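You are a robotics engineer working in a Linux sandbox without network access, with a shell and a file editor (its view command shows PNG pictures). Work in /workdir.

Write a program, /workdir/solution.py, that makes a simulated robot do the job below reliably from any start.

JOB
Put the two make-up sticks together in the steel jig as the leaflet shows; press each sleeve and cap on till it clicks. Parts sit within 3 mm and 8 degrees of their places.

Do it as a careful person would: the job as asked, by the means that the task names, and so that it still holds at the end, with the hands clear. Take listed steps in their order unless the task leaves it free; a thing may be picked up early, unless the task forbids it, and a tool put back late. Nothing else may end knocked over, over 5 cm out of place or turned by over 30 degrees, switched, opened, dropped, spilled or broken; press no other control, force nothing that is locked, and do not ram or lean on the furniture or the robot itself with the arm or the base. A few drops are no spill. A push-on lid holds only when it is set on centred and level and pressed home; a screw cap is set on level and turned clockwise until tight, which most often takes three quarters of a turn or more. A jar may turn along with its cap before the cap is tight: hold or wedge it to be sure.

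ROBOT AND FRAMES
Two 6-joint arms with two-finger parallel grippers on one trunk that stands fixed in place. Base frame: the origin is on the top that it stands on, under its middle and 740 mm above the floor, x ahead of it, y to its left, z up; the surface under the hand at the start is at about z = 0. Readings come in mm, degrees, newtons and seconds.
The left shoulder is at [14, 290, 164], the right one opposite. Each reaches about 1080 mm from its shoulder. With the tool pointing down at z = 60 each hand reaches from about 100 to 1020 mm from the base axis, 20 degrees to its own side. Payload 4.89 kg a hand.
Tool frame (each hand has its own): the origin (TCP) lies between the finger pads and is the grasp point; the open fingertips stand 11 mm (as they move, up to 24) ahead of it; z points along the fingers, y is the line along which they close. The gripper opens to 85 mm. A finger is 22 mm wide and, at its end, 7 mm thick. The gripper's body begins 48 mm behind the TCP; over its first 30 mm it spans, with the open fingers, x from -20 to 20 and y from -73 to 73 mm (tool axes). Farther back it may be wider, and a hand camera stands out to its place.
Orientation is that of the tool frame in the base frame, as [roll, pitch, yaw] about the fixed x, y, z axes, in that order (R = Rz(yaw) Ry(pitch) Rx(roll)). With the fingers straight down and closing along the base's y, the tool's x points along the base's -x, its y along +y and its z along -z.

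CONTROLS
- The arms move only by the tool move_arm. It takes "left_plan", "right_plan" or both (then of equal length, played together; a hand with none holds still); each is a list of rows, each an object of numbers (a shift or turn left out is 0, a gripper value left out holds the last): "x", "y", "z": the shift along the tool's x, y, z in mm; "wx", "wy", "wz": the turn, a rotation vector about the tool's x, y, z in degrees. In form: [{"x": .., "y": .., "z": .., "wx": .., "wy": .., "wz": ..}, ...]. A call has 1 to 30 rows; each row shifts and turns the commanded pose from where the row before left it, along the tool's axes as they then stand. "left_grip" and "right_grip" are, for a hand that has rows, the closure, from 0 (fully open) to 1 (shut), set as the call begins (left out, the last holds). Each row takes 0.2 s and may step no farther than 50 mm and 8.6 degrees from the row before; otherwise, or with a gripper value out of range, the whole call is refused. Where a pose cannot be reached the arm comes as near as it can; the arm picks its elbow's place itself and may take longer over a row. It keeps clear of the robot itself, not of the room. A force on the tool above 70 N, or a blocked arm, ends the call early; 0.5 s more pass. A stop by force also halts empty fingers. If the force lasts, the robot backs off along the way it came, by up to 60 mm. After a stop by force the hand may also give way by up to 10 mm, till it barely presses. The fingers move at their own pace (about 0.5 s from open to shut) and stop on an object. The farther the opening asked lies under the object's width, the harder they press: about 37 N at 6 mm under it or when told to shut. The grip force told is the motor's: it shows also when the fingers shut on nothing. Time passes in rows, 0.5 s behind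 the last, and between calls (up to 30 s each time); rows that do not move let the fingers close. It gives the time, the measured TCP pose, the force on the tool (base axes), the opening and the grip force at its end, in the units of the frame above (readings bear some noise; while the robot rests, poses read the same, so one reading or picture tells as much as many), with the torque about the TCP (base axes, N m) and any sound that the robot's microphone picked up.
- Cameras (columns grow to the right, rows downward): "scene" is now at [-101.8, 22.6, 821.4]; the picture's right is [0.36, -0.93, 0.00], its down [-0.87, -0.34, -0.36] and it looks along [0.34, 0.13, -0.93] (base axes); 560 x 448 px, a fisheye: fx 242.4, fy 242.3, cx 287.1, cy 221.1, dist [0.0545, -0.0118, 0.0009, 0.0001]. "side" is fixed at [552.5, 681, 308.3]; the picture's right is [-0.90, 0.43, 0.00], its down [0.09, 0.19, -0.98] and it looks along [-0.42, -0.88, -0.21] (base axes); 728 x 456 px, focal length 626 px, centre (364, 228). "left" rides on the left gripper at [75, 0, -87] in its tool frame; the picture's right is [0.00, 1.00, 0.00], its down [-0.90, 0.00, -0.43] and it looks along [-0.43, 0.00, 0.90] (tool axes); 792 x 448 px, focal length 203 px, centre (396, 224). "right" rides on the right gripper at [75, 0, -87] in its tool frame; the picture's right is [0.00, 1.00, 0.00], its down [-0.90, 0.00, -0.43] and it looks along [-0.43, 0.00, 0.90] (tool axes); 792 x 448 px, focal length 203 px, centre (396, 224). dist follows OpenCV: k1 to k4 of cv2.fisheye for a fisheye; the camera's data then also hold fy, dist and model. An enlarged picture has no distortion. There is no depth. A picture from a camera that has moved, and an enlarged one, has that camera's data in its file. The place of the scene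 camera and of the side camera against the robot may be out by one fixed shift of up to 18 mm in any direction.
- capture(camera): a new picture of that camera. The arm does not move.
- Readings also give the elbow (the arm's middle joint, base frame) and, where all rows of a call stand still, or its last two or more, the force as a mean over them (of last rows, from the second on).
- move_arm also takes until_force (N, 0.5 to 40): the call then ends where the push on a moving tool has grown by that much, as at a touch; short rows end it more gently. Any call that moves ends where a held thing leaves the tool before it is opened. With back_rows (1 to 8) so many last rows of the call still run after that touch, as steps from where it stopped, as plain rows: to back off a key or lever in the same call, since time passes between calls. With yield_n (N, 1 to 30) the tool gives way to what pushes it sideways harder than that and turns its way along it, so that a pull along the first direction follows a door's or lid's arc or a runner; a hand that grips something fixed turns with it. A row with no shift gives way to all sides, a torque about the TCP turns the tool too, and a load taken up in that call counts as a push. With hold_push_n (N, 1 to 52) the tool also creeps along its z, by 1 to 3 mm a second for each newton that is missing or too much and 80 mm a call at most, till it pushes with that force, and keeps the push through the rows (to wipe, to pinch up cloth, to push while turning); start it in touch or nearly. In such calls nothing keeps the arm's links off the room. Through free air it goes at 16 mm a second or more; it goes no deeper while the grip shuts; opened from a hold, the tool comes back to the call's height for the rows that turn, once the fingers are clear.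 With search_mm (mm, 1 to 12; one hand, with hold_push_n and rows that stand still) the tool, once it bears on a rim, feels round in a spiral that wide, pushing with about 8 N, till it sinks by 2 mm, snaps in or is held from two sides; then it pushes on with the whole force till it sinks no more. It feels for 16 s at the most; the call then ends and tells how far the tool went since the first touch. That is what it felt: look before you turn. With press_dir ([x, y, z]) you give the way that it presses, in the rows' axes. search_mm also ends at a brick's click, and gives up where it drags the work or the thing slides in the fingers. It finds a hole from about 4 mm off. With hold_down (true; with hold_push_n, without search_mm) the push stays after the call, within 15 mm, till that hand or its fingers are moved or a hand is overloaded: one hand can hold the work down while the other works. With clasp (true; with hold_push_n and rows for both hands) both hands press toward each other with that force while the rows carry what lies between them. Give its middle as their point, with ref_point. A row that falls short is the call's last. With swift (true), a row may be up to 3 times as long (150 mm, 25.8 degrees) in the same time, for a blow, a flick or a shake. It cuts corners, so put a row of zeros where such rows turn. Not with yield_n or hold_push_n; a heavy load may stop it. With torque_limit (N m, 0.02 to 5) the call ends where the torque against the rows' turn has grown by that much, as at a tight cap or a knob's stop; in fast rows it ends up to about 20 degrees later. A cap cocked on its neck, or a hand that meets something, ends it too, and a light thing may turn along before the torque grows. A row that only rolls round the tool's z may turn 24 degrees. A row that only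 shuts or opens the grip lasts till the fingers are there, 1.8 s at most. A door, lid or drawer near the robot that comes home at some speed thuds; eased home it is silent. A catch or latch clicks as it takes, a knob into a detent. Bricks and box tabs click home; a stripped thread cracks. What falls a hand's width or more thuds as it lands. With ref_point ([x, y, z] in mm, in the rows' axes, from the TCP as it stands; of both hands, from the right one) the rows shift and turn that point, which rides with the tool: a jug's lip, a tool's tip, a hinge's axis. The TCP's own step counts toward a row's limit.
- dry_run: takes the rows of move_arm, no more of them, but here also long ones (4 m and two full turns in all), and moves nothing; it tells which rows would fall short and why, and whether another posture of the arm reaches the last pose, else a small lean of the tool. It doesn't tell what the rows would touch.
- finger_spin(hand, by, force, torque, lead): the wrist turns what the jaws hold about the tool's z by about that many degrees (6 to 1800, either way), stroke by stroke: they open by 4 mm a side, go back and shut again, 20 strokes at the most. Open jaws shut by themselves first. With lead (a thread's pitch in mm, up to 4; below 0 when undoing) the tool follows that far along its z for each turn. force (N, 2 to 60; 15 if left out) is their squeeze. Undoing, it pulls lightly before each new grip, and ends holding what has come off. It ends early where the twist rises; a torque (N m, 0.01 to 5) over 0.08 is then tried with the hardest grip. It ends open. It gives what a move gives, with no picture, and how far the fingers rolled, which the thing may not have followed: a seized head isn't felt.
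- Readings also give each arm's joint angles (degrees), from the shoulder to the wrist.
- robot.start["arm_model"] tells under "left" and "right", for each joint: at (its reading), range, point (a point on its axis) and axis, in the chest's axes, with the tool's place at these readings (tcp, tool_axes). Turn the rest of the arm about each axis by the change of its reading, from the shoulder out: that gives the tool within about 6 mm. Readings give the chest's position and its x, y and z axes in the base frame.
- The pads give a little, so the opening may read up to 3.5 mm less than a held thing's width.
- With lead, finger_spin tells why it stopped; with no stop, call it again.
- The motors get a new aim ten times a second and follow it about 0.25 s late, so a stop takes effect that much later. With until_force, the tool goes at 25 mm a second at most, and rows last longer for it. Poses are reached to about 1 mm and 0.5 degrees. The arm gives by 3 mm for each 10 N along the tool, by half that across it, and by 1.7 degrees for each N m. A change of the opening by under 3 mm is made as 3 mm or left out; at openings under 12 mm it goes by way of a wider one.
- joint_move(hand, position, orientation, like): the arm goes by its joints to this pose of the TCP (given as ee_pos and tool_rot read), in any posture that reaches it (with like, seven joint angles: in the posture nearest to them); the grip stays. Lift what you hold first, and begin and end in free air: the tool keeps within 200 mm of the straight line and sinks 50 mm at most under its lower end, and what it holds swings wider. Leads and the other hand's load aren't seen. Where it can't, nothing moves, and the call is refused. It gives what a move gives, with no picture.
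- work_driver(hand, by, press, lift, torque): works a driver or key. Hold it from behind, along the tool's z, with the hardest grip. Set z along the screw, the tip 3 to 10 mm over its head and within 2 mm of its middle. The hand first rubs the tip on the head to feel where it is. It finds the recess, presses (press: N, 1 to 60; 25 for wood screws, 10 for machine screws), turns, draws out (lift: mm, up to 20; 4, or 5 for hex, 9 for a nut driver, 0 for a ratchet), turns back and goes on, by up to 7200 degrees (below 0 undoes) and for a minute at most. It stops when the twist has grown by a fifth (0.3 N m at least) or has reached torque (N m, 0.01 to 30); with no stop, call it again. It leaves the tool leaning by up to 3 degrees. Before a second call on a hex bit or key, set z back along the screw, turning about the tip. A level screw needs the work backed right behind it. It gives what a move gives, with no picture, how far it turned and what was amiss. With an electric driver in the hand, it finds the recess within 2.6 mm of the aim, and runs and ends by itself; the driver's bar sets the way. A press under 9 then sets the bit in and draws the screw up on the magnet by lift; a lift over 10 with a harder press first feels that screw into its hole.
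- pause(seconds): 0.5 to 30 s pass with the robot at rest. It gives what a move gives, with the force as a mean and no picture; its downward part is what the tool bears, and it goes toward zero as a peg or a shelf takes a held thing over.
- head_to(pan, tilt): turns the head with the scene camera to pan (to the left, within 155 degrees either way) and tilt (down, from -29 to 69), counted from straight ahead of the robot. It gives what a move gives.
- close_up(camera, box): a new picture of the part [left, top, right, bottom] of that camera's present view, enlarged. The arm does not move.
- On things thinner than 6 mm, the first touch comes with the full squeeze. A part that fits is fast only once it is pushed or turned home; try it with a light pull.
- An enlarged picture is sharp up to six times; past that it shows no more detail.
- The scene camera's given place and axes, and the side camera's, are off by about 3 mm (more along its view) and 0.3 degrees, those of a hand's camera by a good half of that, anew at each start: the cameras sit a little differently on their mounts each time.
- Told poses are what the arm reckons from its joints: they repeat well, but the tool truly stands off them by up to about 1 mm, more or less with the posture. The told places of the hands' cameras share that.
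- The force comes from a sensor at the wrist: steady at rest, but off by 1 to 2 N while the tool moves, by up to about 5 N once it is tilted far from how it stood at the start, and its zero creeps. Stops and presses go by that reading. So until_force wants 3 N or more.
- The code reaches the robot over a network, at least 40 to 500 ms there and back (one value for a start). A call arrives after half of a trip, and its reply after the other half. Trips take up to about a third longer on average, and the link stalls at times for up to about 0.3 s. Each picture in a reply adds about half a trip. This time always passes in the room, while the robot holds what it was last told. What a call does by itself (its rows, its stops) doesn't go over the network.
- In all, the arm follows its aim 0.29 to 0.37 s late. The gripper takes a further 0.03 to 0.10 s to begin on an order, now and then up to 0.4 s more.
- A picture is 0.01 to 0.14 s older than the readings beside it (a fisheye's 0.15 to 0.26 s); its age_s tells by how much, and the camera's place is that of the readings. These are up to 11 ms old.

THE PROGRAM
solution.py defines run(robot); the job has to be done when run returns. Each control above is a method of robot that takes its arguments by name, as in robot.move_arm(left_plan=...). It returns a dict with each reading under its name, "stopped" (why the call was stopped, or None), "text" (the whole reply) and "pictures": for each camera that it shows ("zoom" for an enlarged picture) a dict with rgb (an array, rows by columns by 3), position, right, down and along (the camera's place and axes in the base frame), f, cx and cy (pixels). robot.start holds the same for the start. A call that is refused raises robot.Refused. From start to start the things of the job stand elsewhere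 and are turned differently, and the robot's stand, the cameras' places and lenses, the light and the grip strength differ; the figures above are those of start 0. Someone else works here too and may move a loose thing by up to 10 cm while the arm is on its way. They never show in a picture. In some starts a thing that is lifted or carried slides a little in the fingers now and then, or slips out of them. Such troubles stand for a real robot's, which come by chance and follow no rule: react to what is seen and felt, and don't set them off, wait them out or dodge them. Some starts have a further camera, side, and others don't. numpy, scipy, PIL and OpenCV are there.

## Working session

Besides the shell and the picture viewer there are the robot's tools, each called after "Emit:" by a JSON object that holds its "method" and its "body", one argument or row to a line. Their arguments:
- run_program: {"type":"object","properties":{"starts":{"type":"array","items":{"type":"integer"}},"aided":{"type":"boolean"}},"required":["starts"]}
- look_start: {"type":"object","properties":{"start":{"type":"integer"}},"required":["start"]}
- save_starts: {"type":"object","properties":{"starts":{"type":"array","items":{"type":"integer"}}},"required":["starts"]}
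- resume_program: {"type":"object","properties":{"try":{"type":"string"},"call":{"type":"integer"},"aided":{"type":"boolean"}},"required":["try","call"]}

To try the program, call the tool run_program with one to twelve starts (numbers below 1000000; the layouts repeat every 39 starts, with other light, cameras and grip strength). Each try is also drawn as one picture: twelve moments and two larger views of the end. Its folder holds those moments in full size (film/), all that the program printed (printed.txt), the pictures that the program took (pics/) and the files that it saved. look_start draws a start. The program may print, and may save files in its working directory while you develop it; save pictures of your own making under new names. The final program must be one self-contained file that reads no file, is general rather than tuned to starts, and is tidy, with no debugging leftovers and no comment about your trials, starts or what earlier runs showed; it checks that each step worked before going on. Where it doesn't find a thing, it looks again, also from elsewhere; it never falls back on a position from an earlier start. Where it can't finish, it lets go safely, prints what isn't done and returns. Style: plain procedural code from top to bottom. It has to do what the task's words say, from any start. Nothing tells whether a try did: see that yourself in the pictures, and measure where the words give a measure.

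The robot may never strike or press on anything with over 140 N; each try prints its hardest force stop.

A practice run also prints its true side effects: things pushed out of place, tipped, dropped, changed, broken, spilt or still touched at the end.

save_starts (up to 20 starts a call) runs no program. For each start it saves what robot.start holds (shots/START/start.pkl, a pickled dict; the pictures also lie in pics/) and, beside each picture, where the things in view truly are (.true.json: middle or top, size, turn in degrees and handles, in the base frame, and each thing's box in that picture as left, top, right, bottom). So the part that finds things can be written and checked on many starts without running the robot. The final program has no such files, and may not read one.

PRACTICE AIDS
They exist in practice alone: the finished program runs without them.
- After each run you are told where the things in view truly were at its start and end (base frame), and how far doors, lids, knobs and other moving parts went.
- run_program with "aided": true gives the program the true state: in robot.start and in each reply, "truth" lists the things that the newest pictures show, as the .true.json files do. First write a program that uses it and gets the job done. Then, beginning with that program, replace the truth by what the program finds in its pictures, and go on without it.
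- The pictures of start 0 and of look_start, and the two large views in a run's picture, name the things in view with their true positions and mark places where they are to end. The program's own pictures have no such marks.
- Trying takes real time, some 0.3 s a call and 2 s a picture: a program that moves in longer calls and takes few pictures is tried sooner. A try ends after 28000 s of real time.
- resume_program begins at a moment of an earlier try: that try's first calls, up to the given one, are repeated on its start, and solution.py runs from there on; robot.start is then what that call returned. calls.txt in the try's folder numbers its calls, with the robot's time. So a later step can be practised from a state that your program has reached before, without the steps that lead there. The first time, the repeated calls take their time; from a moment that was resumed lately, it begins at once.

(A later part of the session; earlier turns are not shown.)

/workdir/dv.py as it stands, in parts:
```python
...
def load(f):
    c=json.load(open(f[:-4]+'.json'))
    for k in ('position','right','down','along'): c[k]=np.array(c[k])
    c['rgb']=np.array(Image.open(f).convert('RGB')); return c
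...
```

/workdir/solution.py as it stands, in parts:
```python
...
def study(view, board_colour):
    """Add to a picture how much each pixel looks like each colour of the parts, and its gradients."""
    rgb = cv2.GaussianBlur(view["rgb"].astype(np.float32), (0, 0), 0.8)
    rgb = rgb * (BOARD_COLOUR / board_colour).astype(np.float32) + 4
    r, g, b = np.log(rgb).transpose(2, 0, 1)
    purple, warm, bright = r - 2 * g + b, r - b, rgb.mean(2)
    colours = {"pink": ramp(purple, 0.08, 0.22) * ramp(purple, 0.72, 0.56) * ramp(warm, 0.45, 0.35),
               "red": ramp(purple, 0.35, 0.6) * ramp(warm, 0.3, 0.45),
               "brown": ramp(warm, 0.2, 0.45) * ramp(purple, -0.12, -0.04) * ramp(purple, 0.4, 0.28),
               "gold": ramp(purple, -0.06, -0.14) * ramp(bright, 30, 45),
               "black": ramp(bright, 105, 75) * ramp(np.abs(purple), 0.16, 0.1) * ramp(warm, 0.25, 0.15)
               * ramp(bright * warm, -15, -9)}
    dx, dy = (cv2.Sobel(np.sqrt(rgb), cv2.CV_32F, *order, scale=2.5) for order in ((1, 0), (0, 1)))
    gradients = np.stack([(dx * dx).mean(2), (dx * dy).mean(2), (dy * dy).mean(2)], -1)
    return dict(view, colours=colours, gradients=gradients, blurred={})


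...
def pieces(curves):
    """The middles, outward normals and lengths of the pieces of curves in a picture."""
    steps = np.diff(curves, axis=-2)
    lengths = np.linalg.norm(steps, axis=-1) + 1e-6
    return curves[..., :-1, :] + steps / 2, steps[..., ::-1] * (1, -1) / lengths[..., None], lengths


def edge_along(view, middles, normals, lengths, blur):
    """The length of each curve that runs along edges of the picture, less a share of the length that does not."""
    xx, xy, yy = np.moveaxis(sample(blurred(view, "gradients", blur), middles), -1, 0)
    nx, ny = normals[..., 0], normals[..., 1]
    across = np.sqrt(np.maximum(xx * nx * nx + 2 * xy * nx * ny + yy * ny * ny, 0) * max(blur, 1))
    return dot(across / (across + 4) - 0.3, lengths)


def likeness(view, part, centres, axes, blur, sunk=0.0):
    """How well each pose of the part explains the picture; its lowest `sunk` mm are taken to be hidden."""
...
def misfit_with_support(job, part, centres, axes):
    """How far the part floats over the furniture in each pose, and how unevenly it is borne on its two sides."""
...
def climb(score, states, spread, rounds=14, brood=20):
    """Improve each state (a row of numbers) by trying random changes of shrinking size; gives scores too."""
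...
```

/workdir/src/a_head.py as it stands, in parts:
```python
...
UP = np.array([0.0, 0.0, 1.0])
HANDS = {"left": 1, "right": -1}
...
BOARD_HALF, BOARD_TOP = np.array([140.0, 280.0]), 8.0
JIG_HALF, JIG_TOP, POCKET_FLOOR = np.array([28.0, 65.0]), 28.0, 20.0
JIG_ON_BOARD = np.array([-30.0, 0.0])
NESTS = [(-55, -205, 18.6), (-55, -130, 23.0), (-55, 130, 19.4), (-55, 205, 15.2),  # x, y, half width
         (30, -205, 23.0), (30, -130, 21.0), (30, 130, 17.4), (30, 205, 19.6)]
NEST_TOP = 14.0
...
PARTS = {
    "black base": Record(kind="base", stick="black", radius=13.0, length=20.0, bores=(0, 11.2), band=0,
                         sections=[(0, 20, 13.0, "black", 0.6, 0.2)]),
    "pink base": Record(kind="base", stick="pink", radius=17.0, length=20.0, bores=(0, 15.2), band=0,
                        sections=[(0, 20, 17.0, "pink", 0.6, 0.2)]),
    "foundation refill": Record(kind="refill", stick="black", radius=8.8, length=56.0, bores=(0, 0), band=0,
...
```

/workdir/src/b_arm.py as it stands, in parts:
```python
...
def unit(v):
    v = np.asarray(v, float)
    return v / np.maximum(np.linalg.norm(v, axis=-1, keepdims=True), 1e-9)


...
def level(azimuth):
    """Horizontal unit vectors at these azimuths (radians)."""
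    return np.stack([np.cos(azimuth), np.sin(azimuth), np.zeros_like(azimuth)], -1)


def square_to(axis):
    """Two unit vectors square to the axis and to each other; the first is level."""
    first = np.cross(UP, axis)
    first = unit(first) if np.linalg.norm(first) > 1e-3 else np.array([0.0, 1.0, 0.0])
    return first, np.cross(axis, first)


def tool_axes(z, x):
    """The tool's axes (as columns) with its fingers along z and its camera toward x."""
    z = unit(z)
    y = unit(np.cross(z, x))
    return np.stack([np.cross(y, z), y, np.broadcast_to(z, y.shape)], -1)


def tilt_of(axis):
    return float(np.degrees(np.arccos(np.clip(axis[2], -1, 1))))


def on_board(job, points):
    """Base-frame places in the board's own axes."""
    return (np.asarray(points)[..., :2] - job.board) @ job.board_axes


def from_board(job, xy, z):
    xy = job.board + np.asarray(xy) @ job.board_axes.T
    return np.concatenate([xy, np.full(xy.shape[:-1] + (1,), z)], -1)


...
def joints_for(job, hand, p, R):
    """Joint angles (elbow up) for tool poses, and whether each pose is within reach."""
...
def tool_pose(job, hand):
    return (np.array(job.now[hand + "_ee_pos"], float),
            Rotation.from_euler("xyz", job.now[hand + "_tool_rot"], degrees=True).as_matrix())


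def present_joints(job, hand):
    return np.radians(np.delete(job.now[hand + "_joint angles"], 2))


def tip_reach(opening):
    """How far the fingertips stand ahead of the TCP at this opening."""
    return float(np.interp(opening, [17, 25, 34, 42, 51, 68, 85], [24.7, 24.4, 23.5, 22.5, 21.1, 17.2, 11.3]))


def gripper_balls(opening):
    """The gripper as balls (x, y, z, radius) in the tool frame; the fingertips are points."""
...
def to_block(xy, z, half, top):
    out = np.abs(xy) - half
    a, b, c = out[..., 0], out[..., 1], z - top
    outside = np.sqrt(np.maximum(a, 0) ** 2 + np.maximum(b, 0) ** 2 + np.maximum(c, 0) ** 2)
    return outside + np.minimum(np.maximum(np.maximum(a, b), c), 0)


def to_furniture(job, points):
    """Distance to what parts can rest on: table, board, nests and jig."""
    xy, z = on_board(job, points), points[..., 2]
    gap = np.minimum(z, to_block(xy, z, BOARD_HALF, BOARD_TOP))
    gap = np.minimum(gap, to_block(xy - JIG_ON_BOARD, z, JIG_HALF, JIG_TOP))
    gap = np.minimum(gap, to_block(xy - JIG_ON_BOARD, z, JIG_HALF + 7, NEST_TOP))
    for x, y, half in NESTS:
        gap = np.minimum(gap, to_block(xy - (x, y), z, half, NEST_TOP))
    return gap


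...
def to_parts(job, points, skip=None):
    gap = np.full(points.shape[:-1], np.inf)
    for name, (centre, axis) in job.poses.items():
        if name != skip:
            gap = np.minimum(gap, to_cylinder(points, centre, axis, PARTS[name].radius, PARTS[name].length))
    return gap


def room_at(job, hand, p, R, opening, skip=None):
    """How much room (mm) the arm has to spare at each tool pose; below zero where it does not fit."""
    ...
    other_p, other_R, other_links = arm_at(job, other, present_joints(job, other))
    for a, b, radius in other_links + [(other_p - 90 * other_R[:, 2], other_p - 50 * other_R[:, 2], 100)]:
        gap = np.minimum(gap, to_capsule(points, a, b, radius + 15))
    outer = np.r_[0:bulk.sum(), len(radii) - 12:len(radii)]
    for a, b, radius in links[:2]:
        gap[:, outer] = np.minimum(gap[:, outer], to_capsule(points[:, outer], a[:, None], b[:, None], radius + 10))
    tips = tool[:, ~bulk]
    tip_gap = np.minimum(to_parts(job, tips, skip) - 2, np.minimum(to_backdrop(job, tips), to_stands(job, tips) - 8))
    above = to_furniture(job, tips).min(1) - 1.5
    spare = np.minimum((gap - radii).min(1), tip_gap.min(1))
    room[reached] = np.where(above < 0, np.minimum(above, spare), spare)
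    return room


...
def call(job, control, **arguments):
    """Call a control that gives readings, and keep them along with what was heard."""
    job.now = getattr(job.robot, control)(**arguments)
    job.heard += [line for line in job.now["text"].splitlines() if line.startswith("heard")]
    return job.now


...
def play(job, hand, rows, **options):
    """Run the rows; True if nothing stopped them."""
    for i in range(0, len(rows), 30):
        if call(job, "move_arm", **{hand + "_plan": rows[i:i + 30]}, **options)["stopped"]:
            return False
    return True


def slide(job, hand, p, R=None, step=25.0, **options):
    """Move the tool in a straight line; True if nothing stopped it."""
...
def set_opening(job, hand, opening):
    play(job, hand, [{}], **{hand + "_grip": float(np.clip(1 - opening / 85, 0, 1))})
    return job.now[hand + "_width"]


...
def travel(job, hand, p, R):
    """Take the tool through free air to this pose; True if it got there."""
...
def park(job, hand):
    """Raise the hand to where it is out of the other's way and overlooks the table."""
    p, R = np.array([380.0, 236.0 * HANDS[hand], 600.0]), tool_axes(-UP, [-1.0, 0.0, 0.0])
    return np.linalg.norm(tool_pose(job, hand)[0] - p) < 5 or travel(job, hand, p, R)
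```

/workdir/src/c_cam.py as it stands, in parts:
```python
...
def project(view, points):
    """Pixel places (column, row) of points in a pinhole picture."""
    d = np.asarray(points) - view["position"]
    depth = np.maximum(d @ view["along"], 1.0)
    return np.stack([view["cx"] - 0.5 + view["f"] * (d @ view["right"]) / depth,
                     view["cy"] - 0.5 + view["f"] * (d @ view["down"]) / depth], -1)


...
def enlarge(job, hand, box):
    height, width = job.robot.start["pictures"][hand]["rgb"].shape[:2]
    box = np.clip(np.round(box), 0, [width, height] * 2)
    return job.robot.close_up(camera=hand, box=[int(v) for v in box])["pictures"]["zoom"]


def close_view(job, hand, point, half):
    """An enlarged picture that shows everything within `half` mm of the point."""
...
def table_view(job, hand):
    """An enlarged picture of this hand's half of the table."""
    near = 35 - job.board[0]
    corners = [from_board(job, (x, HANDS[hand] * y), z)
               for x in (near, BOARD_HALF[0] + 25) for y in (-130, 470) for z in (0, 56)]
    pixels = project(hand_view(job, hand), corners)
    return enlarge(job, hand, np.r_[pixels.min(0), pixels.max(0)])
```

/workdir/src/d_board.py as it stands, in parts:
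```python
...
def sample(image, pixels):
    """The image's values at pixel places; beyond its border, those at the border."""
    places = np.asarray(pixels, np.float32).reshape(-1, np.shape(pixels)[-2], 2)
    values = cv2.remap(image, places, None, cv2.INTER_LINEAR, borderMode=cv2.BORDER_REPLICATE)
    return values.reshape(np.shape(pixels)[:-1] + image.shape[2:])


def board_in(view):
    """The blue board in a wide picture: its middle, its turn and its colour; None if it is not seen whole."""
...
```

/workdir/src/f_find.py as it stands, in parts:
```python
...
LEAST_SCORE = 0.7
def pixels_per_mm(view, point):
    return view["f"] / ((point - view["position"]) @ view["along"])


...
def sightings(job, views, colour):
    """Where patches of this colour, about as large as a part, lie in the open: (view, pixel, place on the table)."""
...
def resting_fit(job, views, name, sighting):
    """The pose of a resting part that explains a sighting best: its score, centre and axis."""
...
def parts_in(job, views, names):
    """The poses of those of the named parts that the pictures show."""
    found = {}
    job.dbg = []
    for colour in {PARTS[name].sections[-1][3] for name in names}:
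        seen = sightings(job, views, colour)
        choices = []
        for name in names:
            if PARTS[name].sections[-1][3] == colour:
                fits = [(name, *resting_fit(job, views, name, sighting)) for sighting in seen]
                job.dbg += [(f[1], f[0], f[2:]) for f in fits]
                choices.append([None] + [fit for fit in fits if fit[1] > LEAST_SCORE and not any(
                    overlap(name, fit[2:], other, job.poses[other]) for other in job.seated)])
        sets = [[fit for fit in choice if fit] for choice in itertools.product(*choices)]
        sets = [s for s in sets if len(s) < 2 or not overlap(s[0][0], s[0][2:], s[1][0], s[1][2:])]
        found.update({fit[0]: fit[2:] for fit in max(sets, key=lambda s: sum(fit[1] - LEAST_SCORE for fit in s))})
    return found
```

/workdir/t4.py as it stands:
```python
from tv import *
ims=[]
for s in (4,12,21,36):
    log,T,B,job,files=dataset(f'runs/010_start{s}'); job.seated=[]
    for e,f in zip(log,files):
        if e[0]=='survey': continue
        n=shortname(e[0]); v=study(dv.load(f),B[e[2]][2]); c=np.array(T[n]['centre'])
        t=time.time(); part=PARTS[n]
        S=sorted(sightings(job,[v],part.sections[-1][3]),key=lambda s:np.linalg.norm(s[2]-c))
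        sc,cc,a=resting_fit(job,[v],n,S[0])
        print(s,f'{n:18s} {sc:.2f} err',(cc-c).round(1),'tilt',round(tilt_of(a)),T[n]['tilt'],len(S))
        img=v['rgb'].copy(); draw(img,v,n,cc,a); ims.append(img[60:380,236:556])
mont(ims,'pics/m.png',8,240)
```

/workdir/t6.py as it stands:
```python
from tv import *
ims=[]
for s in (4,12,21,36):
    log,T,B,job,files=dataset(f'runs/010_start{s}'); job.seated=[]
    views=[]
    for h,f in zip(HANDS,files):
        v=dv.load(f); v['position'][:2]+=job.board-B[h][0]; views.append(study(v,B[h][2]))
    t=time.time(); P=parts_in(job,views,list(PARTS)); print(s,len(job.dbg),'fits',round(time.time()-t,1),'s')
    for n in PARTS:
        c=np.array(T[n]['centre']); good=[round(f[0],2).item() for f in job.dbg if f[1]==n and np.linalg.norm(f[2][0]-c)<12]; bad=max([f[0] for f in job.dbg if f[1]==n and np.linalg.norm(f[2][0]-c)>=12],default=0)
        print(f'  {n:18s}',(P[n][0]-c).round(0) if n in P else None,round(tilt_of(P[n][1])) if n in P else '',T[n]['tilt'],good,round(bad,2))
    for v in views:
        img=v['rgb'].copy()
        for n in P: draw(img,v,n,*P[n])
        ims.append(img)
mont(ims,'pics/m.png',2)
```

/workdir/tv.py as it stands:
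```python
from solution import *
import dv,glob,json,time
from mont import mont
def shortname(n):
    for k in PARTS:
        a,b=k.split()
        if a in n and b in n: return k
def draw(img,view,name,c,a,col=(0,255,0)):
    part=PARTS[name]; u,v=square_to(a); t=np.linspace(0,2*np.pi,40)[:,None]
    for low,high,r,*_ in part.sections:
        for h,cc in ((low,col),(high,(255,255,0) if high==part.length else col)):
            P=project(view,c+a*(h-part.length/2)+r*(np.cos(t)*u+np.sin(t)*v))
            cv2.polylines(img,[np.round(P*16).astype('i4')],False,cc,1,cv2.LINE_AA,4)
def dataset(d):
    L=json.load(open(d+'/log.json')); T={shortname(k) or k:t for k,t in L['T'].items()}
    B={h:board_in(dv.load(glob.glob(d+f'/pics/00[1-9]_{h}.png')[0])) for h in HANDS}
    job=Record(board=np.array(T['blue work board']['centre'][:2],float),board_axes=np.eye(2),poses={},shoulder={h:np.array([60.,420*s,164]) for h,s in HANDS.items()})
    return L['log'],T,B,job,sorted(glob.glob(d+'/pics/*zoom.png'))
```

```bash
cd /workdir
cat > build.sh <<'EOF'
#!/bin/bash
# ./build.sh [extra files]  -> solution.py with debug lines ; ./build.sh final -> without
cd /workdir
if [ "$1" = final ]; then cat src/[a-y]_*.py | grep -v '#DBG$' > solution.py; else cat src/[a-y]_*.py dev_tail.py "$@" > solution.py; fi
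python3 -c "import ast;ast.parse(open('solution.py').read())"
EOF
cat > dev_tail.py <<'EOF'


np.set_printoptions(precision=2, suppress=True, linewidth=200)
LOG = []
def dbg(job, *a):
    LOG.append(f"{job.now['time']:6.1f} c{getattr(job,'ncall',0):<3d} " + " ".join(f"{x:.2f}" if isinstance(x, (float, np.floating)) else str(x) for x in a))
    open("log.txt", "w").write("\n".join(LOG) + "\n")
def dbg_fit(job, tag, view, items):
    img = view["rgb"].copy()
    for name, c, a in items:
        part = PARTS[name]; u, v = square_to(a); t = np.linspace(0, 2 * np.pi, 40)[:, None]
        for low, high, r, *_ in part.sections:
            for h in (low, high):
                P = project(view, c + a * (h - part.length / 2) + r * (np.cos(t) * u + np.sin(t) * v))
                cv2.polylines(img, [np.round(P * 16).astype('i4')], False, (255, 255, 0) if h == part.length else (0, 255, 0), 1, cv2.LINE_AA, 4)
    dbg_save(job, tag, view, img)
def dbg_curves(job, tag, view, curves):
    img = view["rgb"].copy()
    for P in curves:
        cv2.polylines(img, [np.round(P * 16).astype('i4')], False, (0, 255, 0), 1, cv2.LINE_AA, 4)
    dbg_save(job, tag, view, img)
def dbg_save(job, tag, view, img):
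    import pickle
    job.nfit = getattr(job, "nfit", 0) + 1
    name = f"f{job.nfit:03d}_{tag.replace(' ', '_')}"
    cv2.putText(img, name, (4, 20), 0, 0.7, (255, 255, 0), 2)
    cv2.imwrite(name + ".jpg", img[..., ::-1], [1, 88])
    state = {k: getattr(job, k, None) for k in ("poses", "seated", "board", "board_axes", "shoulder", "colour", "pockets", "held", "grip", "ncall")}
    state["now"] = {k: v for k, v in job.now.items() if k not in ("pictures", "truth")}
    pickle.dump((state, {k: view[k] for k in ("position", "right", "down", "along", "f", "cx", "cy")}), open(name + ".pkl", "wb"))
    dbg(job, "pic", name)
EOF
python3 - <<'EOF'
s=open('src/b_arm.py').read()
s=s.replace('''def to_furniture(job, points):
    """Distance to what parts can rest on: table, board, nests and jig."""
    xy, z = on_board(job, points), points[..., 2]
    gap = np.minimum(z, to_block(xy, z, BOARD_HALF, BOARD_TOP))
    gap = np.minimum(gap, to_block(xy - JIG_ON_BOARD, z, JIG_HALF, JIG_TOP))
    gap = np.minimum(gap, to_block(xy - JIG_ON_BOARD, z, JIG_HALF + 7, NEST_TOP))
    for x, y, half in NESTS:
        gap = np.minimum(gap, to_block(xy - (x, y), z, half, NEST_TOP))
    return gap
''','''def to_furniture(job, points, wider=0.0):
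    """Distance to what parts can rest on: table, board, nests and jig, each taken so much wider."""
    xy, z = on_board(job, points), points[..., 2]
    gap = np.minimum(z, to_block(xy, z, BOARD_HALF + wider, BOARD_TOP))
    gap = np.minimum(gap, to_block(xy - JIG_ON_BOARD, z, JIG_HALF + wider, JIG_TOP))
    gap = np.minimum(gap, to_block(xy - JIG_ON_BOARD, z, JIG_HALF + 7 + wider, NEST_TOP))
    for x, y, half in NESTS:
        gap = np.minimum(gap, to_block(xy - (x, y), z, half + wider, NEST_TOP))
    return gap
''')
s=s.replace("above = to_furniture(job, tips).min(1) - 1.5","above = to_furniture(job, tips, 1.5).min(1) - 1.5")
s=s.replace('''    job.now = getattr(job.robot, control)(**arguments)
''','''    job.now = getattr(job.robot, control)(**arguments)
    job.ncall = getattr(job, "ncall", 0) + 1  #DBG
    if job.now["stopped"] or "heard" in job.now["text"]: dbg(job, "  !", job.now["stopped"], [l for l in job.now["text"].splitlines() if l.startswith("heard")])  #DBG
''')
open('src/b_arm.py','w').write(s)
s=open('src/c_cam.py').read()
s=s.replace('''    return job.robot.close_up(''','''    job.ncall += 1  #DBG
    return job.robot.close_up(''')
open('src/c_cam.py','w').write(s)
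s=open('src/d_board.py').read()
s=s.replace("beyond its border, those at the border","zero beyond its border").replace(", borderMode=cv2.BORDER_REPLICATE)",")")
open('src/d_board.py','w').write(s)
s=open('src/f_find.py').read()
s=s.replace("    job.dbg = []\n","    job.dbg = []  #DBG\n").replace("for f in fits]\n","for f in fits]  #DBG\n")
open('src/f_find.py','w').write(s)
s=open('src/a_head.py').read()
s+='''
# For each kind: the height of its foot when it is seated, how far above the foot the fingertips end when they
# put it in, and how much narrower than the part the fingers are asked to close.
KINDS = {
    "base": Record(seat=20.0, tips=10.5, squeeze=4.5),
    "refill": Record(seat=27.0, tips=16.5, squeeze=3.5),
    "sleeve": Record(seat=35.0, tips=14.0, squeeze=7.0),
    "cap": Record(seat=40.0, tips=17.0, squeeze=7.0),
}
POCKET_RADIUS, POCKET_ASIDE = {"black": 13.8, "pink": 17.7}, 33.0
'''
open('src/a_head.py','w').write(s)
EOF
cat > src/g_look.py <<'EOF'


# ---------------------------------------------------------------- looking


def look(job, hand, point, half, without_fingers=True):
    """A studied close picture of the place, with the hand's own fingers blanked out if asked."""
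    view = study(close_view(job, hand, point, half), job.colour[hand])
    if without_fingers:
        p, R = tool_pose(job, hand)
        balls = gripper_balls(job.now[hand + "_width"])
        free = np.ones(view["rgb"].shape[:2], np.uint8)
        for side in (-1, 1):
            finger = balls[(side * balls[:, 1] > 0) & (balls[:, 2] > -50)]
            corners = finger[:, None, :3] + (finger[:, None, 3:] + 2.5) * np.r_[np.eye(3), -np.eye(3)]
            pixels = project(view, p + corners.reshape(-1, 3) @ R.T)
            cv2.fillConvexPoly(free, cv2.convexHull(pixels.astype(np.int32)), 0)
        view["gradients"] *= free[..., None]
        view["colours"]["black"] *= free
    return view


def jig_curves(view, middles, turns, sides):
    """The edges of the jig's top and of its pockets in a picture, for each place and turn of the jig."""
    corners = JIG_HALF * np.array([(1, 1), (-1, 1), (-1, -1), (1, -1), (1, 1)])
    curves = [np.concatenate([np.linspace(a, b, 14) for a, b in zip(corners, corners[1:])])]
    circle = level(np.linspace(0, 2 * np.pi, 49))[:, :2]
    curves += [POCKET_RADIUS[stick] * circle + (0, side * POCKET_ASIDE) for stick, side in sides.items()]
    x, y = level(turns)[:, None], level(turns + np.pi / 2)[:, None]
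    return [project(view, middles[:, None] + curve[:, :1] * x + curve[:, 1:] * y) for curve in curves]


def fit_jig(job, view, sides, reach):
    """The jig near its place on the board: its score and the middles of its top and of its pockets' mouths."""
    middle = from_board(job, JIG_ON_BOARD, JIG_TOP)
    scale = pixels_per_mm(view, middle)

    def score(states, blur):
        curves = jig_curves(view, states[:, :3], states[:, 3], sides)
        return sum(weight * edge_along(view, *pieces(curve), blur) for weight, curve in zip((1, 2, 2), curves)) / (
            100 * view["f"] / ((states[:, :3] - view["position"]) @ view["along"]))

    turn = np.arctan2(job.board_axes[1, 0], job.board_axes[0, 0])
    states = np.array([(*(middle + (x, y, 0)), turn) for x in (-reach, 0, reach) for y in (-reach, 0, reach)])
    for blur, size in ((round(1.2 * scale, 1), 2.0), (round(0.4 * scale, 1), 0.8), (1.0, 0.3)):
        states, scores = climb(lambda s: score(s, blur), states, size * np.array([1, 1, 1, 0.01]))
    best = states[scores.argmax()]
    dbg_curves(job, "jig", view, [c[0] for c in jig_curves(view, best[None, :3], best[3:], sides)])  #DBG
    return scores.max(), best[:3], {stick: best[:3] + side * POCKET_ASIDE * level(best[3] + np.pi / 2)
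                                    for stick, side in sides.items()}


def upright_fit(view, name, centre, spread, sunk=0.0, axis=UP):
    """The score and the centre of a part near this place whose axis is known."""
    scale = pixels_per_mm(view, centre)
    ray = unit(centre - view["position"])
    ways = np.array([*square_to(ray), 3 * ray])
    states = spread * np.array([(x, y, 0) for x in (-1, 0, 1) for y in (-1, 0, 1)], float)
    for blur, size in ((round(0.7 * scale, 1), 1.0), (round(0.3 * scale, 1), 0.4), (1.0, 0.15)):
        states, scores = climb(lambda s: likeness(view, PARTS[name], centre + s @ ways, np.tile(axis, (len(s), 1)), blur, sunk)
                               - 0.2 * s[:, 2] ** 2 / 9, states, size)
    return scores.max(), centre + states[scores.argmax()] @ ways


def held_fit(view, name, centre, axis, R):
    """The score, centre and axis of a held part, which may have slid and turned between the pads."""
    scale = pixels_per_mm(view, centre)
    across = np.cross(R[:, 1], axis)

    def poses(states):
        return centre + states[:, :3] @ R.T, np.cos(states[:, 3:]) * axis + np.sin(states[:, 3:]) * across

    def score(states, blur):
        return likeness(view, PARTS[name], *poses(states), blur) - 0.01 * states[:, 1] ** 2

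    states = np.array([(x, 0, z, turn) for x in (-5, 0, 5) for z in (0, 6) for turn in (-0.5, 0, 0.5)], float)
    for blur, size in ((round(1.0 * scale, 1), 2.0), (round(0.4 * scale, 1), 0.8), (1.2, 0.3)):
        states, scores = climb(lambda s: score(s, blur), states, size * np.array([1, 0.5, 1.5, 0.05]))
        states = states[np.argsort(-scores)[:8]]
    return scores.max(), *(value[0] for value in poses(states))


def settled(job, view, name, centre, axis):
    """A fitted pose, made plumb or level if it nearly is, and slid along the line of sight onto its support."""
    if abs(axis[2]) > np.cos(np.radians(9)):
        axis = np.sign(axis[2]) * UP
    elif abs(axis[2]) < np.sin(np.radians(6)):
        axis = unit(axis * (1, 1, 0))
    ray = unit(centre - view["position"])
    centres = centre + np.linspace(-5, 5, 41)[:, None] * ray
    floating = misfit_with_support(job, PARTS[name], centres, np.tile(axis, (41, 1)))[0]
    return centres[np.argmin(np.abs(floating) + 0.05 * np.abs(np.linspace(-5, 5, 41)))], axis


def find_board(job):
    """Find the board from above with both hands' cameras, then the jig on it from close by."""
    seen = {}
    for hand in HANDS:
        seen[hand] = board_in(job.robot.capture(camera=hand)["pictures"][hand])
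        job.ncall += 1  #DBG
    if None in seen.values():
        return False
    turn = np.mean([board[1] for board in seen.values()])
    job.board = np.mean([board[0] for board in seen.values()], 0)
    job.board_axes = np.array([level(turn), level(turn + np.pi / 2)])[:, :2].T
    job.colour = {hand: board[2] for hand, board in seen.items()}
    middle = from_board(job, JIG_ON_BOARD, JIG_TOP)
    for hand, azimuth in itertools.product(sorted(HANDS, key=lambda h: -HANDS[h] * middle[1]), (np.pi, np.pi / 2, -np.pi / 2)):
        R = tool_axes(-UP, level(np.array(azimuth)))
        p = middle + 120 * UP - 50 * R[:, 0]
        if room_at(job, hand, p, R, 85)[0] > 5 and all(park(job, h) for h in HANDS if h != hand) and travel(job, hand, p, R):
            view = look(job, hand, middle, 70)
            fits = [(fit_jig(job, view, sides, 6), sides) for sides in ({"black": 1, "pink": -1}, {"black": -1, "pink": 1})]
            (score, found, pockets), job.sides = max(fits, key=lambda fit: fit[0][0])
            dbg(job, "jig", [fit[0][0].round(2) for fit in fits], found, found - middle)  #DBG
            if score > 1.5:
                job.board = job.board + (found - middle)[:2]
                job.pockets = {stick: np.r_[pocket[:2], JIG_TOP] for stick, pocket in pockets.items()}
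                job.drift = {hand: np.r_[job.board - board[0], 0] for hand, board in seen.items()}
                return True
    return False


def survey(job):
    """Find all loose parts anew from above."""
    views = []
    if all([park(job, hand) for hand in HANDS]):
        for hand in HANDS:
            view = table_view(job, hand)
            views.append(study(dict(view, position=view["position"] + job.drift[hand]), job.colour[hand]))
    found = parts_in(job, views, [name for name in PARTS if name not in job.seated])
    job.poses = {name: job.poses[name] for name in job.seated}
    job.poses.update({name: settled(job, views[0], name, *pose) for name, pose in found.items()})
    for view in views: dbg_fit(job, "survey", view, [(n, *p) for n, p in found.items()])  #DBG
    dbg(job, "survey", {n: (job.poses[n][0].round().tolist(), round(tilt_of(job.poses[n][1]))) for n in found})  #DBG


def look_again(job, hand, name):
    """Measure a loose part from close by; False if it is not there."""
    centre, _ = job.poses[name]
    view = look(job, hand, centre, 48)
    seen = [s for s in sightings(job, [view], PARTS[name].sections[-1][3]) if np.linalg.norm((s[2] - centre)[:2]) < 45]
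    fits = [resting_fit(job, [view], name, sighting) for sighting in seen]
    fits = [fit for fit in fits if fit[0] > LEAST_SCORE and np.linalg.norm(fit[1] - centre) < 14]
    if not fits:
        dbg_fit(job, "missing " + name, view, [(name, *job.poses[name])])  #DBG
        return False
    score, centre, axis = max(fits, key=lambda fit: fit[0])
    dbg_fit(job, "close " + name, view, [(name, centre, axis)])  #DBG
    dbg(job, "close", name, score, centre, tilt_of(axis), "moved", centre - job.poses[name][0])  #DBG
    job.poses[name] = settled(job, view, name, centre, axis)
    return True
EOF
cat > src/h_plan.py <<'EOF'


# ---------------------------------------------------------------- choosing a grip

STAND_OFF, CARRY_HEIGHT = 75.0, 150.0
ROUND_THE_CLOCK = np.radians(np.arange(0, 360, 15))


def fitting(job, hand, name, p, R, spare):
    """The room for tool poses at which the fingers are to be both shut on the part and open by `spare` mm."""
    width = 2 * PARTS[name].radius
    room = room_at(job, hand, p, R, width + spare, name)
    fits = room > 0
    if fits.any():
        room[fits] = np.minimum(room[fits], room_at(job, hand, p[fits], R[fits], width, name))
    return room


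def clear_way(job, hand, name, p, R, spare):
    """Whether the tool can come to this pose along its fingers and leave it upward."""
    back = np.array([10, 22, 40, STAND_OFF])[:, None] * R[:, 2]
    up = np.array([0.15, 0.4, 0.7, 1.0])[:, None] * (CARRY_HEIGHT - p[2]) * UP
    return room_at(job, hand, np.r_[p - back, p + up], [R] * 8, 2 * PARTS[name].radius + spare, name).min() > 0


def grips_on(name, centre, axis, leans):
    """Tool poses whose pads lie along the part, leaning by these angles from its axis, and how well each holds."""
    part = PARTS[name]
    tip = tip_reach(2 * part.radius)
    firm = part.sections[0][1]
    if leans == [0]:
        places = [(KINDS[part.kind].tips, 0)]
    else:
        places = list(itertools.product(firm * np.array([0.3, 0.45, 0.6, 0.75]), (-1, 1.5, 4, 8)))
    roll, lean, height, depth = np.array([(a, b, *c) for a in ROUND_THE_CLOCK for b in np.radians(leans) for c in places]).T
    u, v = square_to(axis)
    y = np.cos(roll)[:, None] * u + np.sin(roll)[:, None] * v
    z = np.sin(lean)[:, None] * np.cross(axis, y) - np.cos(lean)[:, None] * axis
    R = np.stack([np.cross(y, z), y, z], -1)
    p = centre + (height - part.length / 2)[:, None] * axis + (depth - tip)[:, None] * z
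    heights = np.arange(0.5, firm)
    core = (centre + (heights - part.length / 2)[:, None] * axis - p[:, None]) @ R
    on_pad = (np.abs(core[..., 0]) < 11) & (core[..., 2] < tip) & (core[..., 2] > tip - 37)
    contact = on_pad.sum(1)
    off_middle = np.abs(on_pad @ heights / np.maximum(contact, 1) - 0.55 * part.length)
    merit = 0.4 * np.minimum(contact, 22) - 0.15 * off_middle - 6 * np.abs(y[:, 2]) - 3 * np.abs(np.abs(lean) - np.pi / 4)
    usable = (contact >= 9) & (z[:, 2] < -0.4)
    return p[usable], R[usable], merit[usable]


def rests_for(job, hand, name, centre, axis, standing):
    """The best tool pose at which a part, held at this pose in the tool's frame, is set down on a free spot."""
    part = PARTS[name]
    grid = np.array([(x, y) for x in (-110, 45, 75, 100) for y in range(-240, 241, 40)], float)
    spots = from_board(job, grid, BOARD_TOP + 3)
    reach = part.radius if standing else np.hypot(part.radius, part.length / 2)
    free = (to_furniture(job, spots + 3.1 * UP, reach + 4) > 6) & (to_parts(job, spots, name) > reach + 25)
    spots = spots[free] + ((part.length / 2 if standing else part.radius) - 3) * UP
    side = np.cross([0.0, 1.0, 0.0], axis)
    aims = [(UP, level(np.array(a + np.pi / 2))) if standing else (level(np.array(a)), level(np.array(a + np.pi / 2)))
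            for a in ROUND_THE_CLOCK[::2]]
    turns = [np.array([a, s * b, np.cross(s * b, a)]).T @ np.array([axis, (0, 1, 0), side]) for a, b in aims for s in (1, -1)]
    turns = np.array([R for R in turns if R[2, 2] < -0.3]).reshape(-1, 3, 3)
    R = np.tile(turns, (len(spots), 1, 1))
    spots = np.repeat(spots, len(turns), 0)
    p = spots - R @ centre
    room = fitting(job, hand, name, p, R, 16)
    merit = np.minimum(room, 15) - 0.02 * np.linalg.norm(spots - job.pockets[part.stick] - (70, 0, 0), axis=1)
    for i in np.argsort(-merit)[:40]:
        if room[i] > 2 and clear_way(job, hand, name, p[i], R[i], 16):
            return p[i], R[i]
    return None


def choose_grip(job, name, hands=HANDS):
    """The best way to take a loose part: to put it in, else to stand it up, else to lay it down elsewhere."""
    centre, axis = job.poses[name]
    axes = [axis, -axis] if PARTS[name].kind == "sleeve" else [axis]
    for purpose, leans in (("put in", [0]), ("stand", [30, 45, 60]), ("lay", [60, 90, 120, 135])):
        options = []
        for hand, axis in itertools.product(hands, axes):
            p, R, merit = grips_on(name, centre, axis, leans if leans == [0] else leans + [-lean for lean in leans])
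            merit = merit + HANDS[hand] * centre[1] / 150 + job.dice.normal(0, 0.1 + job.tries, len(p))
            merit -= 1.5 * np.abs(joints_for(job, hand, p, R)[0][:, 5] - present_joints(job, hand)[5]) / np.pi
            for spare in (16, 9):
                room = fitting(job, hand, name, p, R, spare)
                options += [(merit[i] + min(room[i], 8) + spare / 4, hand, p[i], R[i], spare, axis)
                            for i in np.flatnonzero(room > 0)]
        for _, hand, p, R, spare, axis in sorted(options, key=lambda option: -option[0])[:40]:
            grip = Record(purpose=purpose, hand=hand, p=p, R=R, spare=spare, centre=(centre - p) @ R, axis=axis @ R)
            if clear_way(job, hand, name, p, R, spare) and (
                    purpose == "put in" or rests_for(job, hand, name, grip.centre, grip.axis, purpose == "stand")):
                return grip
    return None
EOF
cat > src/i_work.py <<'EOF'


# ---------------------------------------------------------------- handling a part

GIVE = np.array([0.15, 0.15, 0.3])  # mm for each newton, along the tool's axes


def force_on(job, hand):
    return np.array(job.now[hand + "_ft_force"], float)


def ease(job, hand, free_force):
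    """Take back the push that the tool has gained since it was free."""
    for _ in range(3):
        p, R = tool_pose(job, hand)
        push = force_on(job, hand) - free_force
        if np.linalg.norm(push) < 4:
            return
        slide(job, hand, p + R @ (GIVE * (push @ R)), step=4)


def holding(job, hand, name):
    return abs(job.now[hand + "_width"] - 2 * PARTS[name].radius + 0.5) < 2.0


def rise(job, hand):
    p, _ = tool_pose(job, hand)
    return p[2] > CARRY_HEIGHT - 3 or slide(job, hand, np.r_[p[:2], CARRY_HEIGHT])


def let_go(job, hand, name, spare=16):
    """Open the fingers and draw them back clear of the part."""
    set_opening(job, hand, 2 * PARTS[name].radius + spare)
    job.held = None
    p, R = tool_pose(job, hand)
    slide(job, hand, p - 60 * R[:, 2], step=15)
    rise(job, hand)


def take(job, name, grip):
    """Close the fingers on the part and lift it; True if it is in the hand."""
    hand = grip.hand
    set_opening(job, hand, 2 * PARTS[name].radius + grip.spare)
    free_force = force_on(job, hand)
    if not slide(job, hand, grip.p, grip.R, step=5, until_force=6):
        ease(job, hand, free_force)
    short = np.linalg.norm(tool_pose(job, hand)[0] - grip.p)
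    dbg(job, "take", name, grip.purpose, hand, "short", short, "spare", grip.spare, "tool z", grip.R[:, 2], "x", grip.R[:, 0])  #DBG
    if short < 4:
        p, R = tool_pose(job, hand)
        centre, axis = grip.p + grip.R @ grip.centre, grip.R @ grip.axis
        grip.centre, grip.axis = ((centre - p) @ R) * (1, 0, 1), unit((axis @ R) * (1, 0, 1))
        set_opening(job, hand, 2 * PARTS[name].radius - KINDS[PARTS[name].kind].squeeze)
        play(job, hand, [{}])
        dbg(job, "  width", job.now[hand + "_width"], "grip", job.now[hand + "_gripper_force"], "F", force_on(job, hand) - free_force)  #DBG
    if short >= 4 or not holding(job, hand, name):
        let_go(job, hand, name, grip.spare)
        return False
    job.held, job.grip = name, grip
    del job.poses[name]
    return rise(job, hand) and holding(job, hand, name)


def look_in_hand(job, name, grip):
    """Measure how the part sits between the fingers; gives the picture, or None if the part is not seen."""
    p, R = tool_pose(job, grip.hand)
    centre, axis = p + R @ grip.centre, R @ grip.axis
    view = look(job, grip.hand, centre, PARTS[name].length / 2 + 10, without_fingers=False)
    score, centre, axis = held_fit(view, name, centre, axis, R)
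    dbg_fit(job, "held " + name, view, [(name, centre, axis)])  #DBG
    dbg(job, "held", name, score, "shift", (centre - p) @ R - grip.centre, "turn", np.degrees(np.cross(grip.axis, axis @ R)[1]))  #DBG
    if score < LEAST_SCORE or not holding(job, grip.hand, name):
        return None
    if axis @ R @ grip.axis < np.cos(np.radians(4)):
        grip.axis = axis @ R
    else:
        score, centre = upright_fit(view, name, centre, 0.5, axis=R @ grip.axis)
        dbg(job, "  straight", score, "shift", (centre - p) @ R - grip.centre)  #DBG
    grip.centre = (centre - p) @ R
    return view


def set_down(job, name, grip, standing):
    """Stand or lay the held part on a free spot of the board; True if it is there."""
    hand = grip.hand
    for _ in range(3):
        rest = rests_for(job, hand, name, grip.centre, grip.axis, standing)
        if rest is None or not travel(job, hand, np.r_[rest[0][:2], CARRY_HEIGHT], rest[1]):
            return False
        axis = grip.axis
        if not look_in_hand(job, name, grip):
            return False
        if axis @ grip.axis > np.cos(np.radians(3)):
            break
    p, R = rest
    height = BOARD_TOP + (PARTS[name].length / 2 if standing else PARTS[name].radius)
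    p = np.r_[p[:2], height - (R @ grip.centre)[2]]
    if not slide(job, hand, p + 9 * UP, R, step=5, until_force=8):
        return False
    free_force = force_on(job, hand)
    slide(job, hand, p - 6 * UP, R, step=1.2, until_force=3.5)
    dbg(job, "set down", name, "at", tool_pose(job, hand)[0] - p, "F", force_on(job, hand) - free_force)  #DBG
    ease(job, hand, free_force)
    p, R = tool_pose(job, hand)
    job.poses[name] = np.r_[(p + R @ grip.centre)[:2], height], unit((R @ grip.axis) * ((0, 0, 1) if standing else (1, 1, 0)))
    let_go(job, hand, name)
    return True


# ---------------------------------------------------------------- putting a part in


def stack_of(job, stick):
    return [name for name in job.seated if PARTS[name].stick == stick]


def top_of(job, stick):
    """The height of the highest thing at this stick's pocket."""
    return max([JIG_TOP] + [KINDS[PARTS[name].kind].seat + PARTS[name].length for name in stack_of(job, stick)])


def tool_height(name, foot):
    """The height of the TCP when the part is held for putting in with its foot at this height."""
    part = PARTS[name]
    return foot + KINDS[part.kind].tips + tip_reach(2 * part.radius)


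def aim_at_seat(job, hand, name):
    """Measure where the part is to go, with the empty hand just where it will bring the part.

    Seat and part are then seen along the same rays, so that the camera's errors cancel.
    Gives the seat's place and the tool's axes, or None.
    """
    part = PARTS[name]
    pocket, below = job.pockets[part.stick], stack_of(job, part.stick)
    inward = unit(from_board(job, JIG_ON_BOARD, JIG_TOP) - pocket)
    top = top_of(job, part.stick)
    for turn in np.radians([0, 30, -30, 180, 150, -150, 60, -60, 120, -120, 90, -90]):
        R = tool_axes(-UP, Rotation.from_rotvec(turn * UP).apply(inward))
        heights = (CARRY_HEIGHT, tool_height(name, top), tool_height(name, KINDS[part.kind].seat))
        places = np.array([(*pocket[:2], z) for z in heights])
        if room_at(job, hand, places, [R] * 3, 2 * part.radius + 16).min() < 2:
            continue
        set_opening(job, hand, 70)
        if not (travel(job, hand, places[0] + 10 * UP, R) and slide(job, hand, places[1] + 2 * UP, R, step=20)):
            continue
        if below:
            under = PARTS[below[-1]]
            centre = job.poses[below[-1]][0]
            view = look(job, hand, centre + 8 * UP, under.length / 2 + 8)
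            sunk = (JIG_TOP if under.kind == "base" else KINDS["cap"].seat) - KINDS[under.kind].seat
            score, seat = upright_fit(view, below[-1], centre, 2.0, sunk)
            dbg_fit(job, "seat " + name, view, [(below[-1], seat, UP)])  #DBG
            seat = seat + (top - centre[2]) * UP
        else:
            score, _, pockets = fit_jig(job, look(job, hand, pocket, 40), job.sides, 2)
            seat = pockets[part.stick]
        dbg(job, "seat", name, hand, "turn", round(np.degrees(turn)), score, seat - np.r_[pocket[:2], top])  #DBG
        rise(job, hand)
        if score > LEAST_SCORE:
            return seat, R
    return None


def lower_in(job, hand, name, at_rim, R):
    """Lower the held part from where its foot is level with the rim to its seat; gives how much is still to go."""
    part = PARTS[name]
    goal = at_rim - (top_of(job, part.stick) - KINDS[part.kind].seat) * UP
    slide(job, hand, at_rim + 5 * UP, R, step=5, until_force=8)
    free_force = force_on(job, hand)
    slide(job, hand, at_rim - 4 * UP, R, step=1.0, until_force=4)
    dbg(job, "  rim", tool_pose(job, hand)[0] - at_rim, "F", force_on(job, hand) - free_force)  #DBG
    if not job.now["stopped"]:
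        slide(job, hand, goal - 4 * UP, R, step=1.5, until_force=6)
        dbg(job, "  down", tool_pose(job, hand)[0] - goal, "F", force_on(job, hand) - free_force)  #DBG
    if tool_pose(job, hand)[0][2] - goal[2] > 4:
        play(job, hand, [{}, {}], hold_push_n=10, search_mm=3)
        dbg(job, "  search", tool_pose(job, hand)[0] - goal, "F", force_on(job, hand) - free_force, job.now["text"].splitlines()[0])  #DBG
    return tool_pose(job, hand)[0][2] - goal[2], free_force


def press_home(job, hand, name, free_force):
    """Press the sleeve or cap on till it clicks; True if it did."""
    for push in (12, 18, 24, 30, 36):
        if any("snap" in line for line in job.heard):
            break
        z = tool_pose(job, hand)[0][2]
        play(job, hand, [{}] * 6, hold_push_n=push)
        dbg(job, "  press", push, "dz", tool_pose(job, hand)[0][2] - z, "F", force_on(job, hand) - free_force)  #DBG
    return any("snap" in line for line in job.heard)


def put_in(job, name, grip, seat, R):
    """Bring the held part to its seat and put it in; True if it sits there."""
    hand, part = grip.hand, PARTS[name]
    if not travel(job, hand, np.r_[seat[:2], CARRY_HEIGHT + 10], R) or not look_in_hand(job, name, grip):
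        return False
    if tilt_of(R @ grip.axis) > 4:
        return False
    job.heard = []
    foot = grip.centre - grip.axis * part.length / 2
    to_go, free_force = lower_in(job, hand, name, seat - R @ foot, R)
    done = to_go < 4 and (part.kind in ("base", "refill") or press_home(job, hand, name, free_force))
    ease(job, hand, free_force)
    dbg(job, "put in", name, done, "to go", to_go, "F", force_on(job, hand) - free_force)  #DBG
    if not done:
        rise(job, hand)
        return False
    job.seated.append(name)
    job.poses[name] = np.r_[job.pockets[part.stick][:2], KINDS[part.kind].seat + part.length / 2], UP
    let_go(job, hand, name)
    return True


def come_close(job, name):
    """Choose a grip, go near and look again till the grip fits what is seen there; gives the grip or None."""
    grip = choose_grip(job, name)
    for _ in range(4):
        if grip is None:
            return None
        hand = grip.hand
        if not all(park(job, other) for other in HANDS if other != hand):
            return None
        if grip.purpose == "put in" and hand not in job.seats:
            job.seats[hand] = aim_at_seat(job, hand, name)
            if job.seats[hand] is None:
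                del job.seats[hand]
                return None
        set_opening(job, hand, 60)
        if not travel(job, hand, grip.p - STAND_OFF * grip.R[:, 2], grip.R) or not look_again(job, hand, name):
            return None
        near = grip
        grip = refitted(job, name, grip) or choose_grip(job, name)
        if grip and grip.hand == hand and np.trace(grip.R.T @ near.R) > 2.9 and np.linalg.norm(grip.p - near.p) < 12:
            return grip if slide(job, hand, grip.p - 45 * grip.R[:, 2], grip.R) else None
    return None


def refitted(job, name, grip):
    """The same grip on the part as it is now seen, if that still fits."""
    centre, axis = job.poses[name]
    before = grip.R @ grip.axis
    if PARTS[name].kind == "sleeve" and axis @ before < 0:
        axis = -axis
    if axis @ before < np.cos(np.radians(15)):
        return None
    R = Rotation.from_rotvec(np.cross(before, axis)).as_matrix() @ grip.R
    p = centre - R @ grip.centre
    if fitting(job, grip.hand, name, p[None], R[None], grip.spare)[0] > 0:
        return Record(**dict(vars(grip), p=p, R=R))
    return None


def fetch_and_put_in(job, name):
    """One go at a part, from wherever it lies to its seat; True if it is seated."""
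    job.seats = {}
    for _ in range(4):
        grip = come_close(job, name) if name in job.poses else None
        if grip is None or not take(job, name, grip):
            return False
        if grip.purpose == "put in" and put_in(job, name, grip, *job.seats[grip.hand]):
            return True
        if not holding(job, grip.hand, name) or not set_down(job, name, grip, grip.purpose != "lay"):
            return False
    return False


def run(robot):
    start = robot.start
    job = Record(robot=robot, now=start, heard=[], poses={}, seated=[], held=None, tries=0,
                 dice=np.random.default_rng(0), board=np.array([300.0, 0.0]), board_axes=np.eye(2),
                 shoulder={hand: np.add(start["chest position"], start["arm_model"][hand]["point"][0]) for hand in HANDS})
    for hand in HANDS:
        slide(job, hand, np.r_[tool_pose(job, hand)[0][:2], 400.0], step=40)
    if not (all([park(job, hand) for hand in HANDS]) and find_board(job)):
        print("Not done: the jig was not found.")
        return
    for name in PARTS:
        for job.tries in range(3):
            survey(job)
            if fetch_and_put_in(job, name):
                break
            if job.held and holding(job, job.grip.hand, name):
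                print("stuck with", name)
                return
            job.held = None
        else:
            print("Not done:", ", ".join(name for name in PARTS if name not in job.seated))
            break
    for hand in HANDS:
        park(job, hand)
EOF
./build.sh; python3 - <<'EOF'
from tv import *
log,T,B,job,files=dataset('runs/010_start4')
import pickle
st=pickle.load(open('shots/4/start.pkl','rb'))
job.shoulder={h:np.add(st["chest position"],st["arm_model"][h]["point"][0]) for h in HANDS}
print(job.shoulder)
job.seated=[]; job.tries=0; job.dice=np.random.default_rng(0); job.held=None
job.now={h+'_joint angles':np.insert(np.degrees(joints_for(job,h,np.array([380,236.*s,600]),tool_axes(-UP,[-1.,0,0]))[0]),2,0) for h,s in HANDS.items()}
job.pockets={'black':from_board(job,(-30,33),28),'pink':from_board(job,(-30,-33),28)}
views=[]
for h,f in zip(HANDS,files):
    v=dv.load(f); v['position'][:2]+=job.board-B[h][0]; views.append(study(v,B[h][2]))
job.poses={n:settled(job,views[0],n,*p) for n,p in parts_in(job,views,list(PARTS)).items()}
for n in PARTS:
    t=time.time(); g=choose_grip(job,n)
    print(n,job.poses[n][0],g and (g.purpose,g.hand,g.p,g.R[:,2],g.R[:,0],g.spare,g.centre,g.axis),round(time.time()-t,1))
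    if g and g.purpose!='put in':
        r=rests_for(job,g.hand,n,g.centre,g.axis,g.purpose=='stand'); print('   rest',r[0],r[1][:,2],r[1][:,0],r[1]@g.axis,np.linalg.det(r[1]))
EOF
```

```text
{'left': array([ 59.9, 420. , 163.9]), 'right': array([  59.9, -420. ,  163.9])}
black base [221.26 239.84   9.9 ] ('put in', 'right', array([221.26, 239.84,  34.7 ]), array([-0., -0., -1.]), array([-0.5 , -0.87,  0.  ]), 16, array([ 0. ,  0. , 24.8]), array([ 0.,  0., -1.])) 0.0
pink base [ 396.52 -327.6    18.  ] ('put in', 'right', array([ 396.52, -327.6 ,   42.  ]), array([-0.,  0., -1.]), array([-0.97,  0.26,  0.  ]), 16, array([ 0.,  0., 24.]), array([ 0.,  0., -1.])) 0.1
foundation refill [368.69 -36.83  35.89] ('put in', 'right', array([368.69, -36.83,  49.07]), array([-0., -0., -1.]), array([-0.97, -0.26,  0.  ]), 16, array([ 0.  ,  0.  , 13.18]), array([ 0.,  0., -1.])) 0.1
blush refill [ 345.34 -368.89   31.93] ('put in', 'right', array([ 345.34, -368.89,   48.83]), array([-0.,  0., -1.]), array([-1.,  0.,  0.]), 16, array([ 0. ,  0. , 16.9]), array([ 0.,  0., -1.])) 0.1
slim sleeve [344.68 236.97  10.92] ('stand', 'left', array([336.99, 234.39,  28.7 ]), array([ 0.47,  0.16, -0.87]), array([-0.82, -0.28, -0.5 ]), 16, array([ 1.86, -0.  , 19.45]), array([ 0.87, -0.  , -0.5 ])) 1.2
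   rest [391.   112.78  37.61] [-0.   -0.87 -0.5 ] [-0.   -0.5   0.87] [ 0. -0.  1.] 1.0
wide sleeve [209.86  -0.58  25.5 ] ('put in', 'right', array([209.86,  -0.58,  45.96]), array([-0., -0., -1.]), array([-0.71, -0.71,  0.  ]), 16, array([ 0.  ,  0.  , 20.46]), array([ 0.,  0., -1.])) 0.1
black cap [157.95  94.69  17.09] ('stand', 'left', array([150.33,  94.91,  30.01]), array([ 0.79, -0.26, -0.55]), array([ 0.4 , -0.45,  0.79]), 16, array([-7.07, -0.  , 13.23]), array([-0.71, -0.  , -0.71])) 0.4
   rest [ 391.   -119.35   37.35] [ 0.    0.71 -0.71] [-0.   -0.71 -0.71] [0. 0. 1.] 1.0
pink cap [ 397.08 -432.56   16.97] ('stand', 'right', array([ 394.87, -441.14,   27.93]), array([ 0.18,  0.68, -0.71]), array([0.18, 0.68, 0.71]), 16, array([-1.48,  0.  , 14.02]), array([-0.71,  0.  , -0.71])) 0.3
   rest [ 366.48 -135.51   37.86] [-0.35 -0.61 -0.71] [ 0.35  0.61 -0.71] [ 0. -0.  1.] 0.9999999999999997
```

Emit:
{"method": "run_program", "body": {
  "starts": [0]
}}

```text
start 0: the program ran to its end; ended at 86 s after 43 calls; force stops 0; side effects: sticks foundation foot is still touched; picture: runs/011_start0/film.png
truly, at the start (base frame, mm): black twist base middle [282.0, 174.0, 18.0], turned 121.0 degrees; foundation refill middle [314.0, 240.0, 28.0], turned -88.0 degrees; pink twist base middle [371.0, -437.0, 10.0], turned -48.0 degrees; blush refill middle [192.0, -193.0, 32.0], turned 95.0 degrees; slim gold sleeve middle [436.0, 129.0, 19.0], turned 160.0 degrees; black stick cap middle [410.0, 48.0, 21.0], turned 116.0 degrees; wide gold sleeve middle [223.0, -258.0, 26.0], turned -112.0 degrees; pink stick cap middle [209.0, -354.0, 25.0], turned -117.0 degrees; stick leaflet middle [597.0, -154.0, 133.0], turned -94.0 degrees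; blue work board middle [316.0, -105.0, 7.0], turned -90.0 degrees; steel jig middle [286.0, -105.0, 18.0], turned -90.0 degrees
truly, at the end (base frame, mm): black twist base middle [360.0, -64.0, 136.0], turned 37.0 degrees; foundation refill middle [314.0, 240.0, 28.0], turned -88.0 degrees; pink twist base middle [371.0, -437.0, 10.0], turned -48.0 degrees; blush refill middle [192.0, -193.0, 32.0], turned 95.0 degrees; slim gold sleeve middle [436.0, 129.0, 19.0], turned 153.0 degrees; black stick cap middle [410.0, 48.0, 21.0], turned -167.0 degrees; wide gold sleeve middle [223.0, -258.0, 26.0], turned -112.0 degrees; pink stick cap middle [209.0, -354.0, 25.0], turned -171.0 degrees; blue work board middle [316.0, -105.0, 7.0], turned -90.0 degrees; steel jig middle [286.0, -105.0, 18.0], turned -90.0 degrees; stick leaflet middle [597.0, -154.0, 133.0], turned -94.0 degrees
stuck with black base
```

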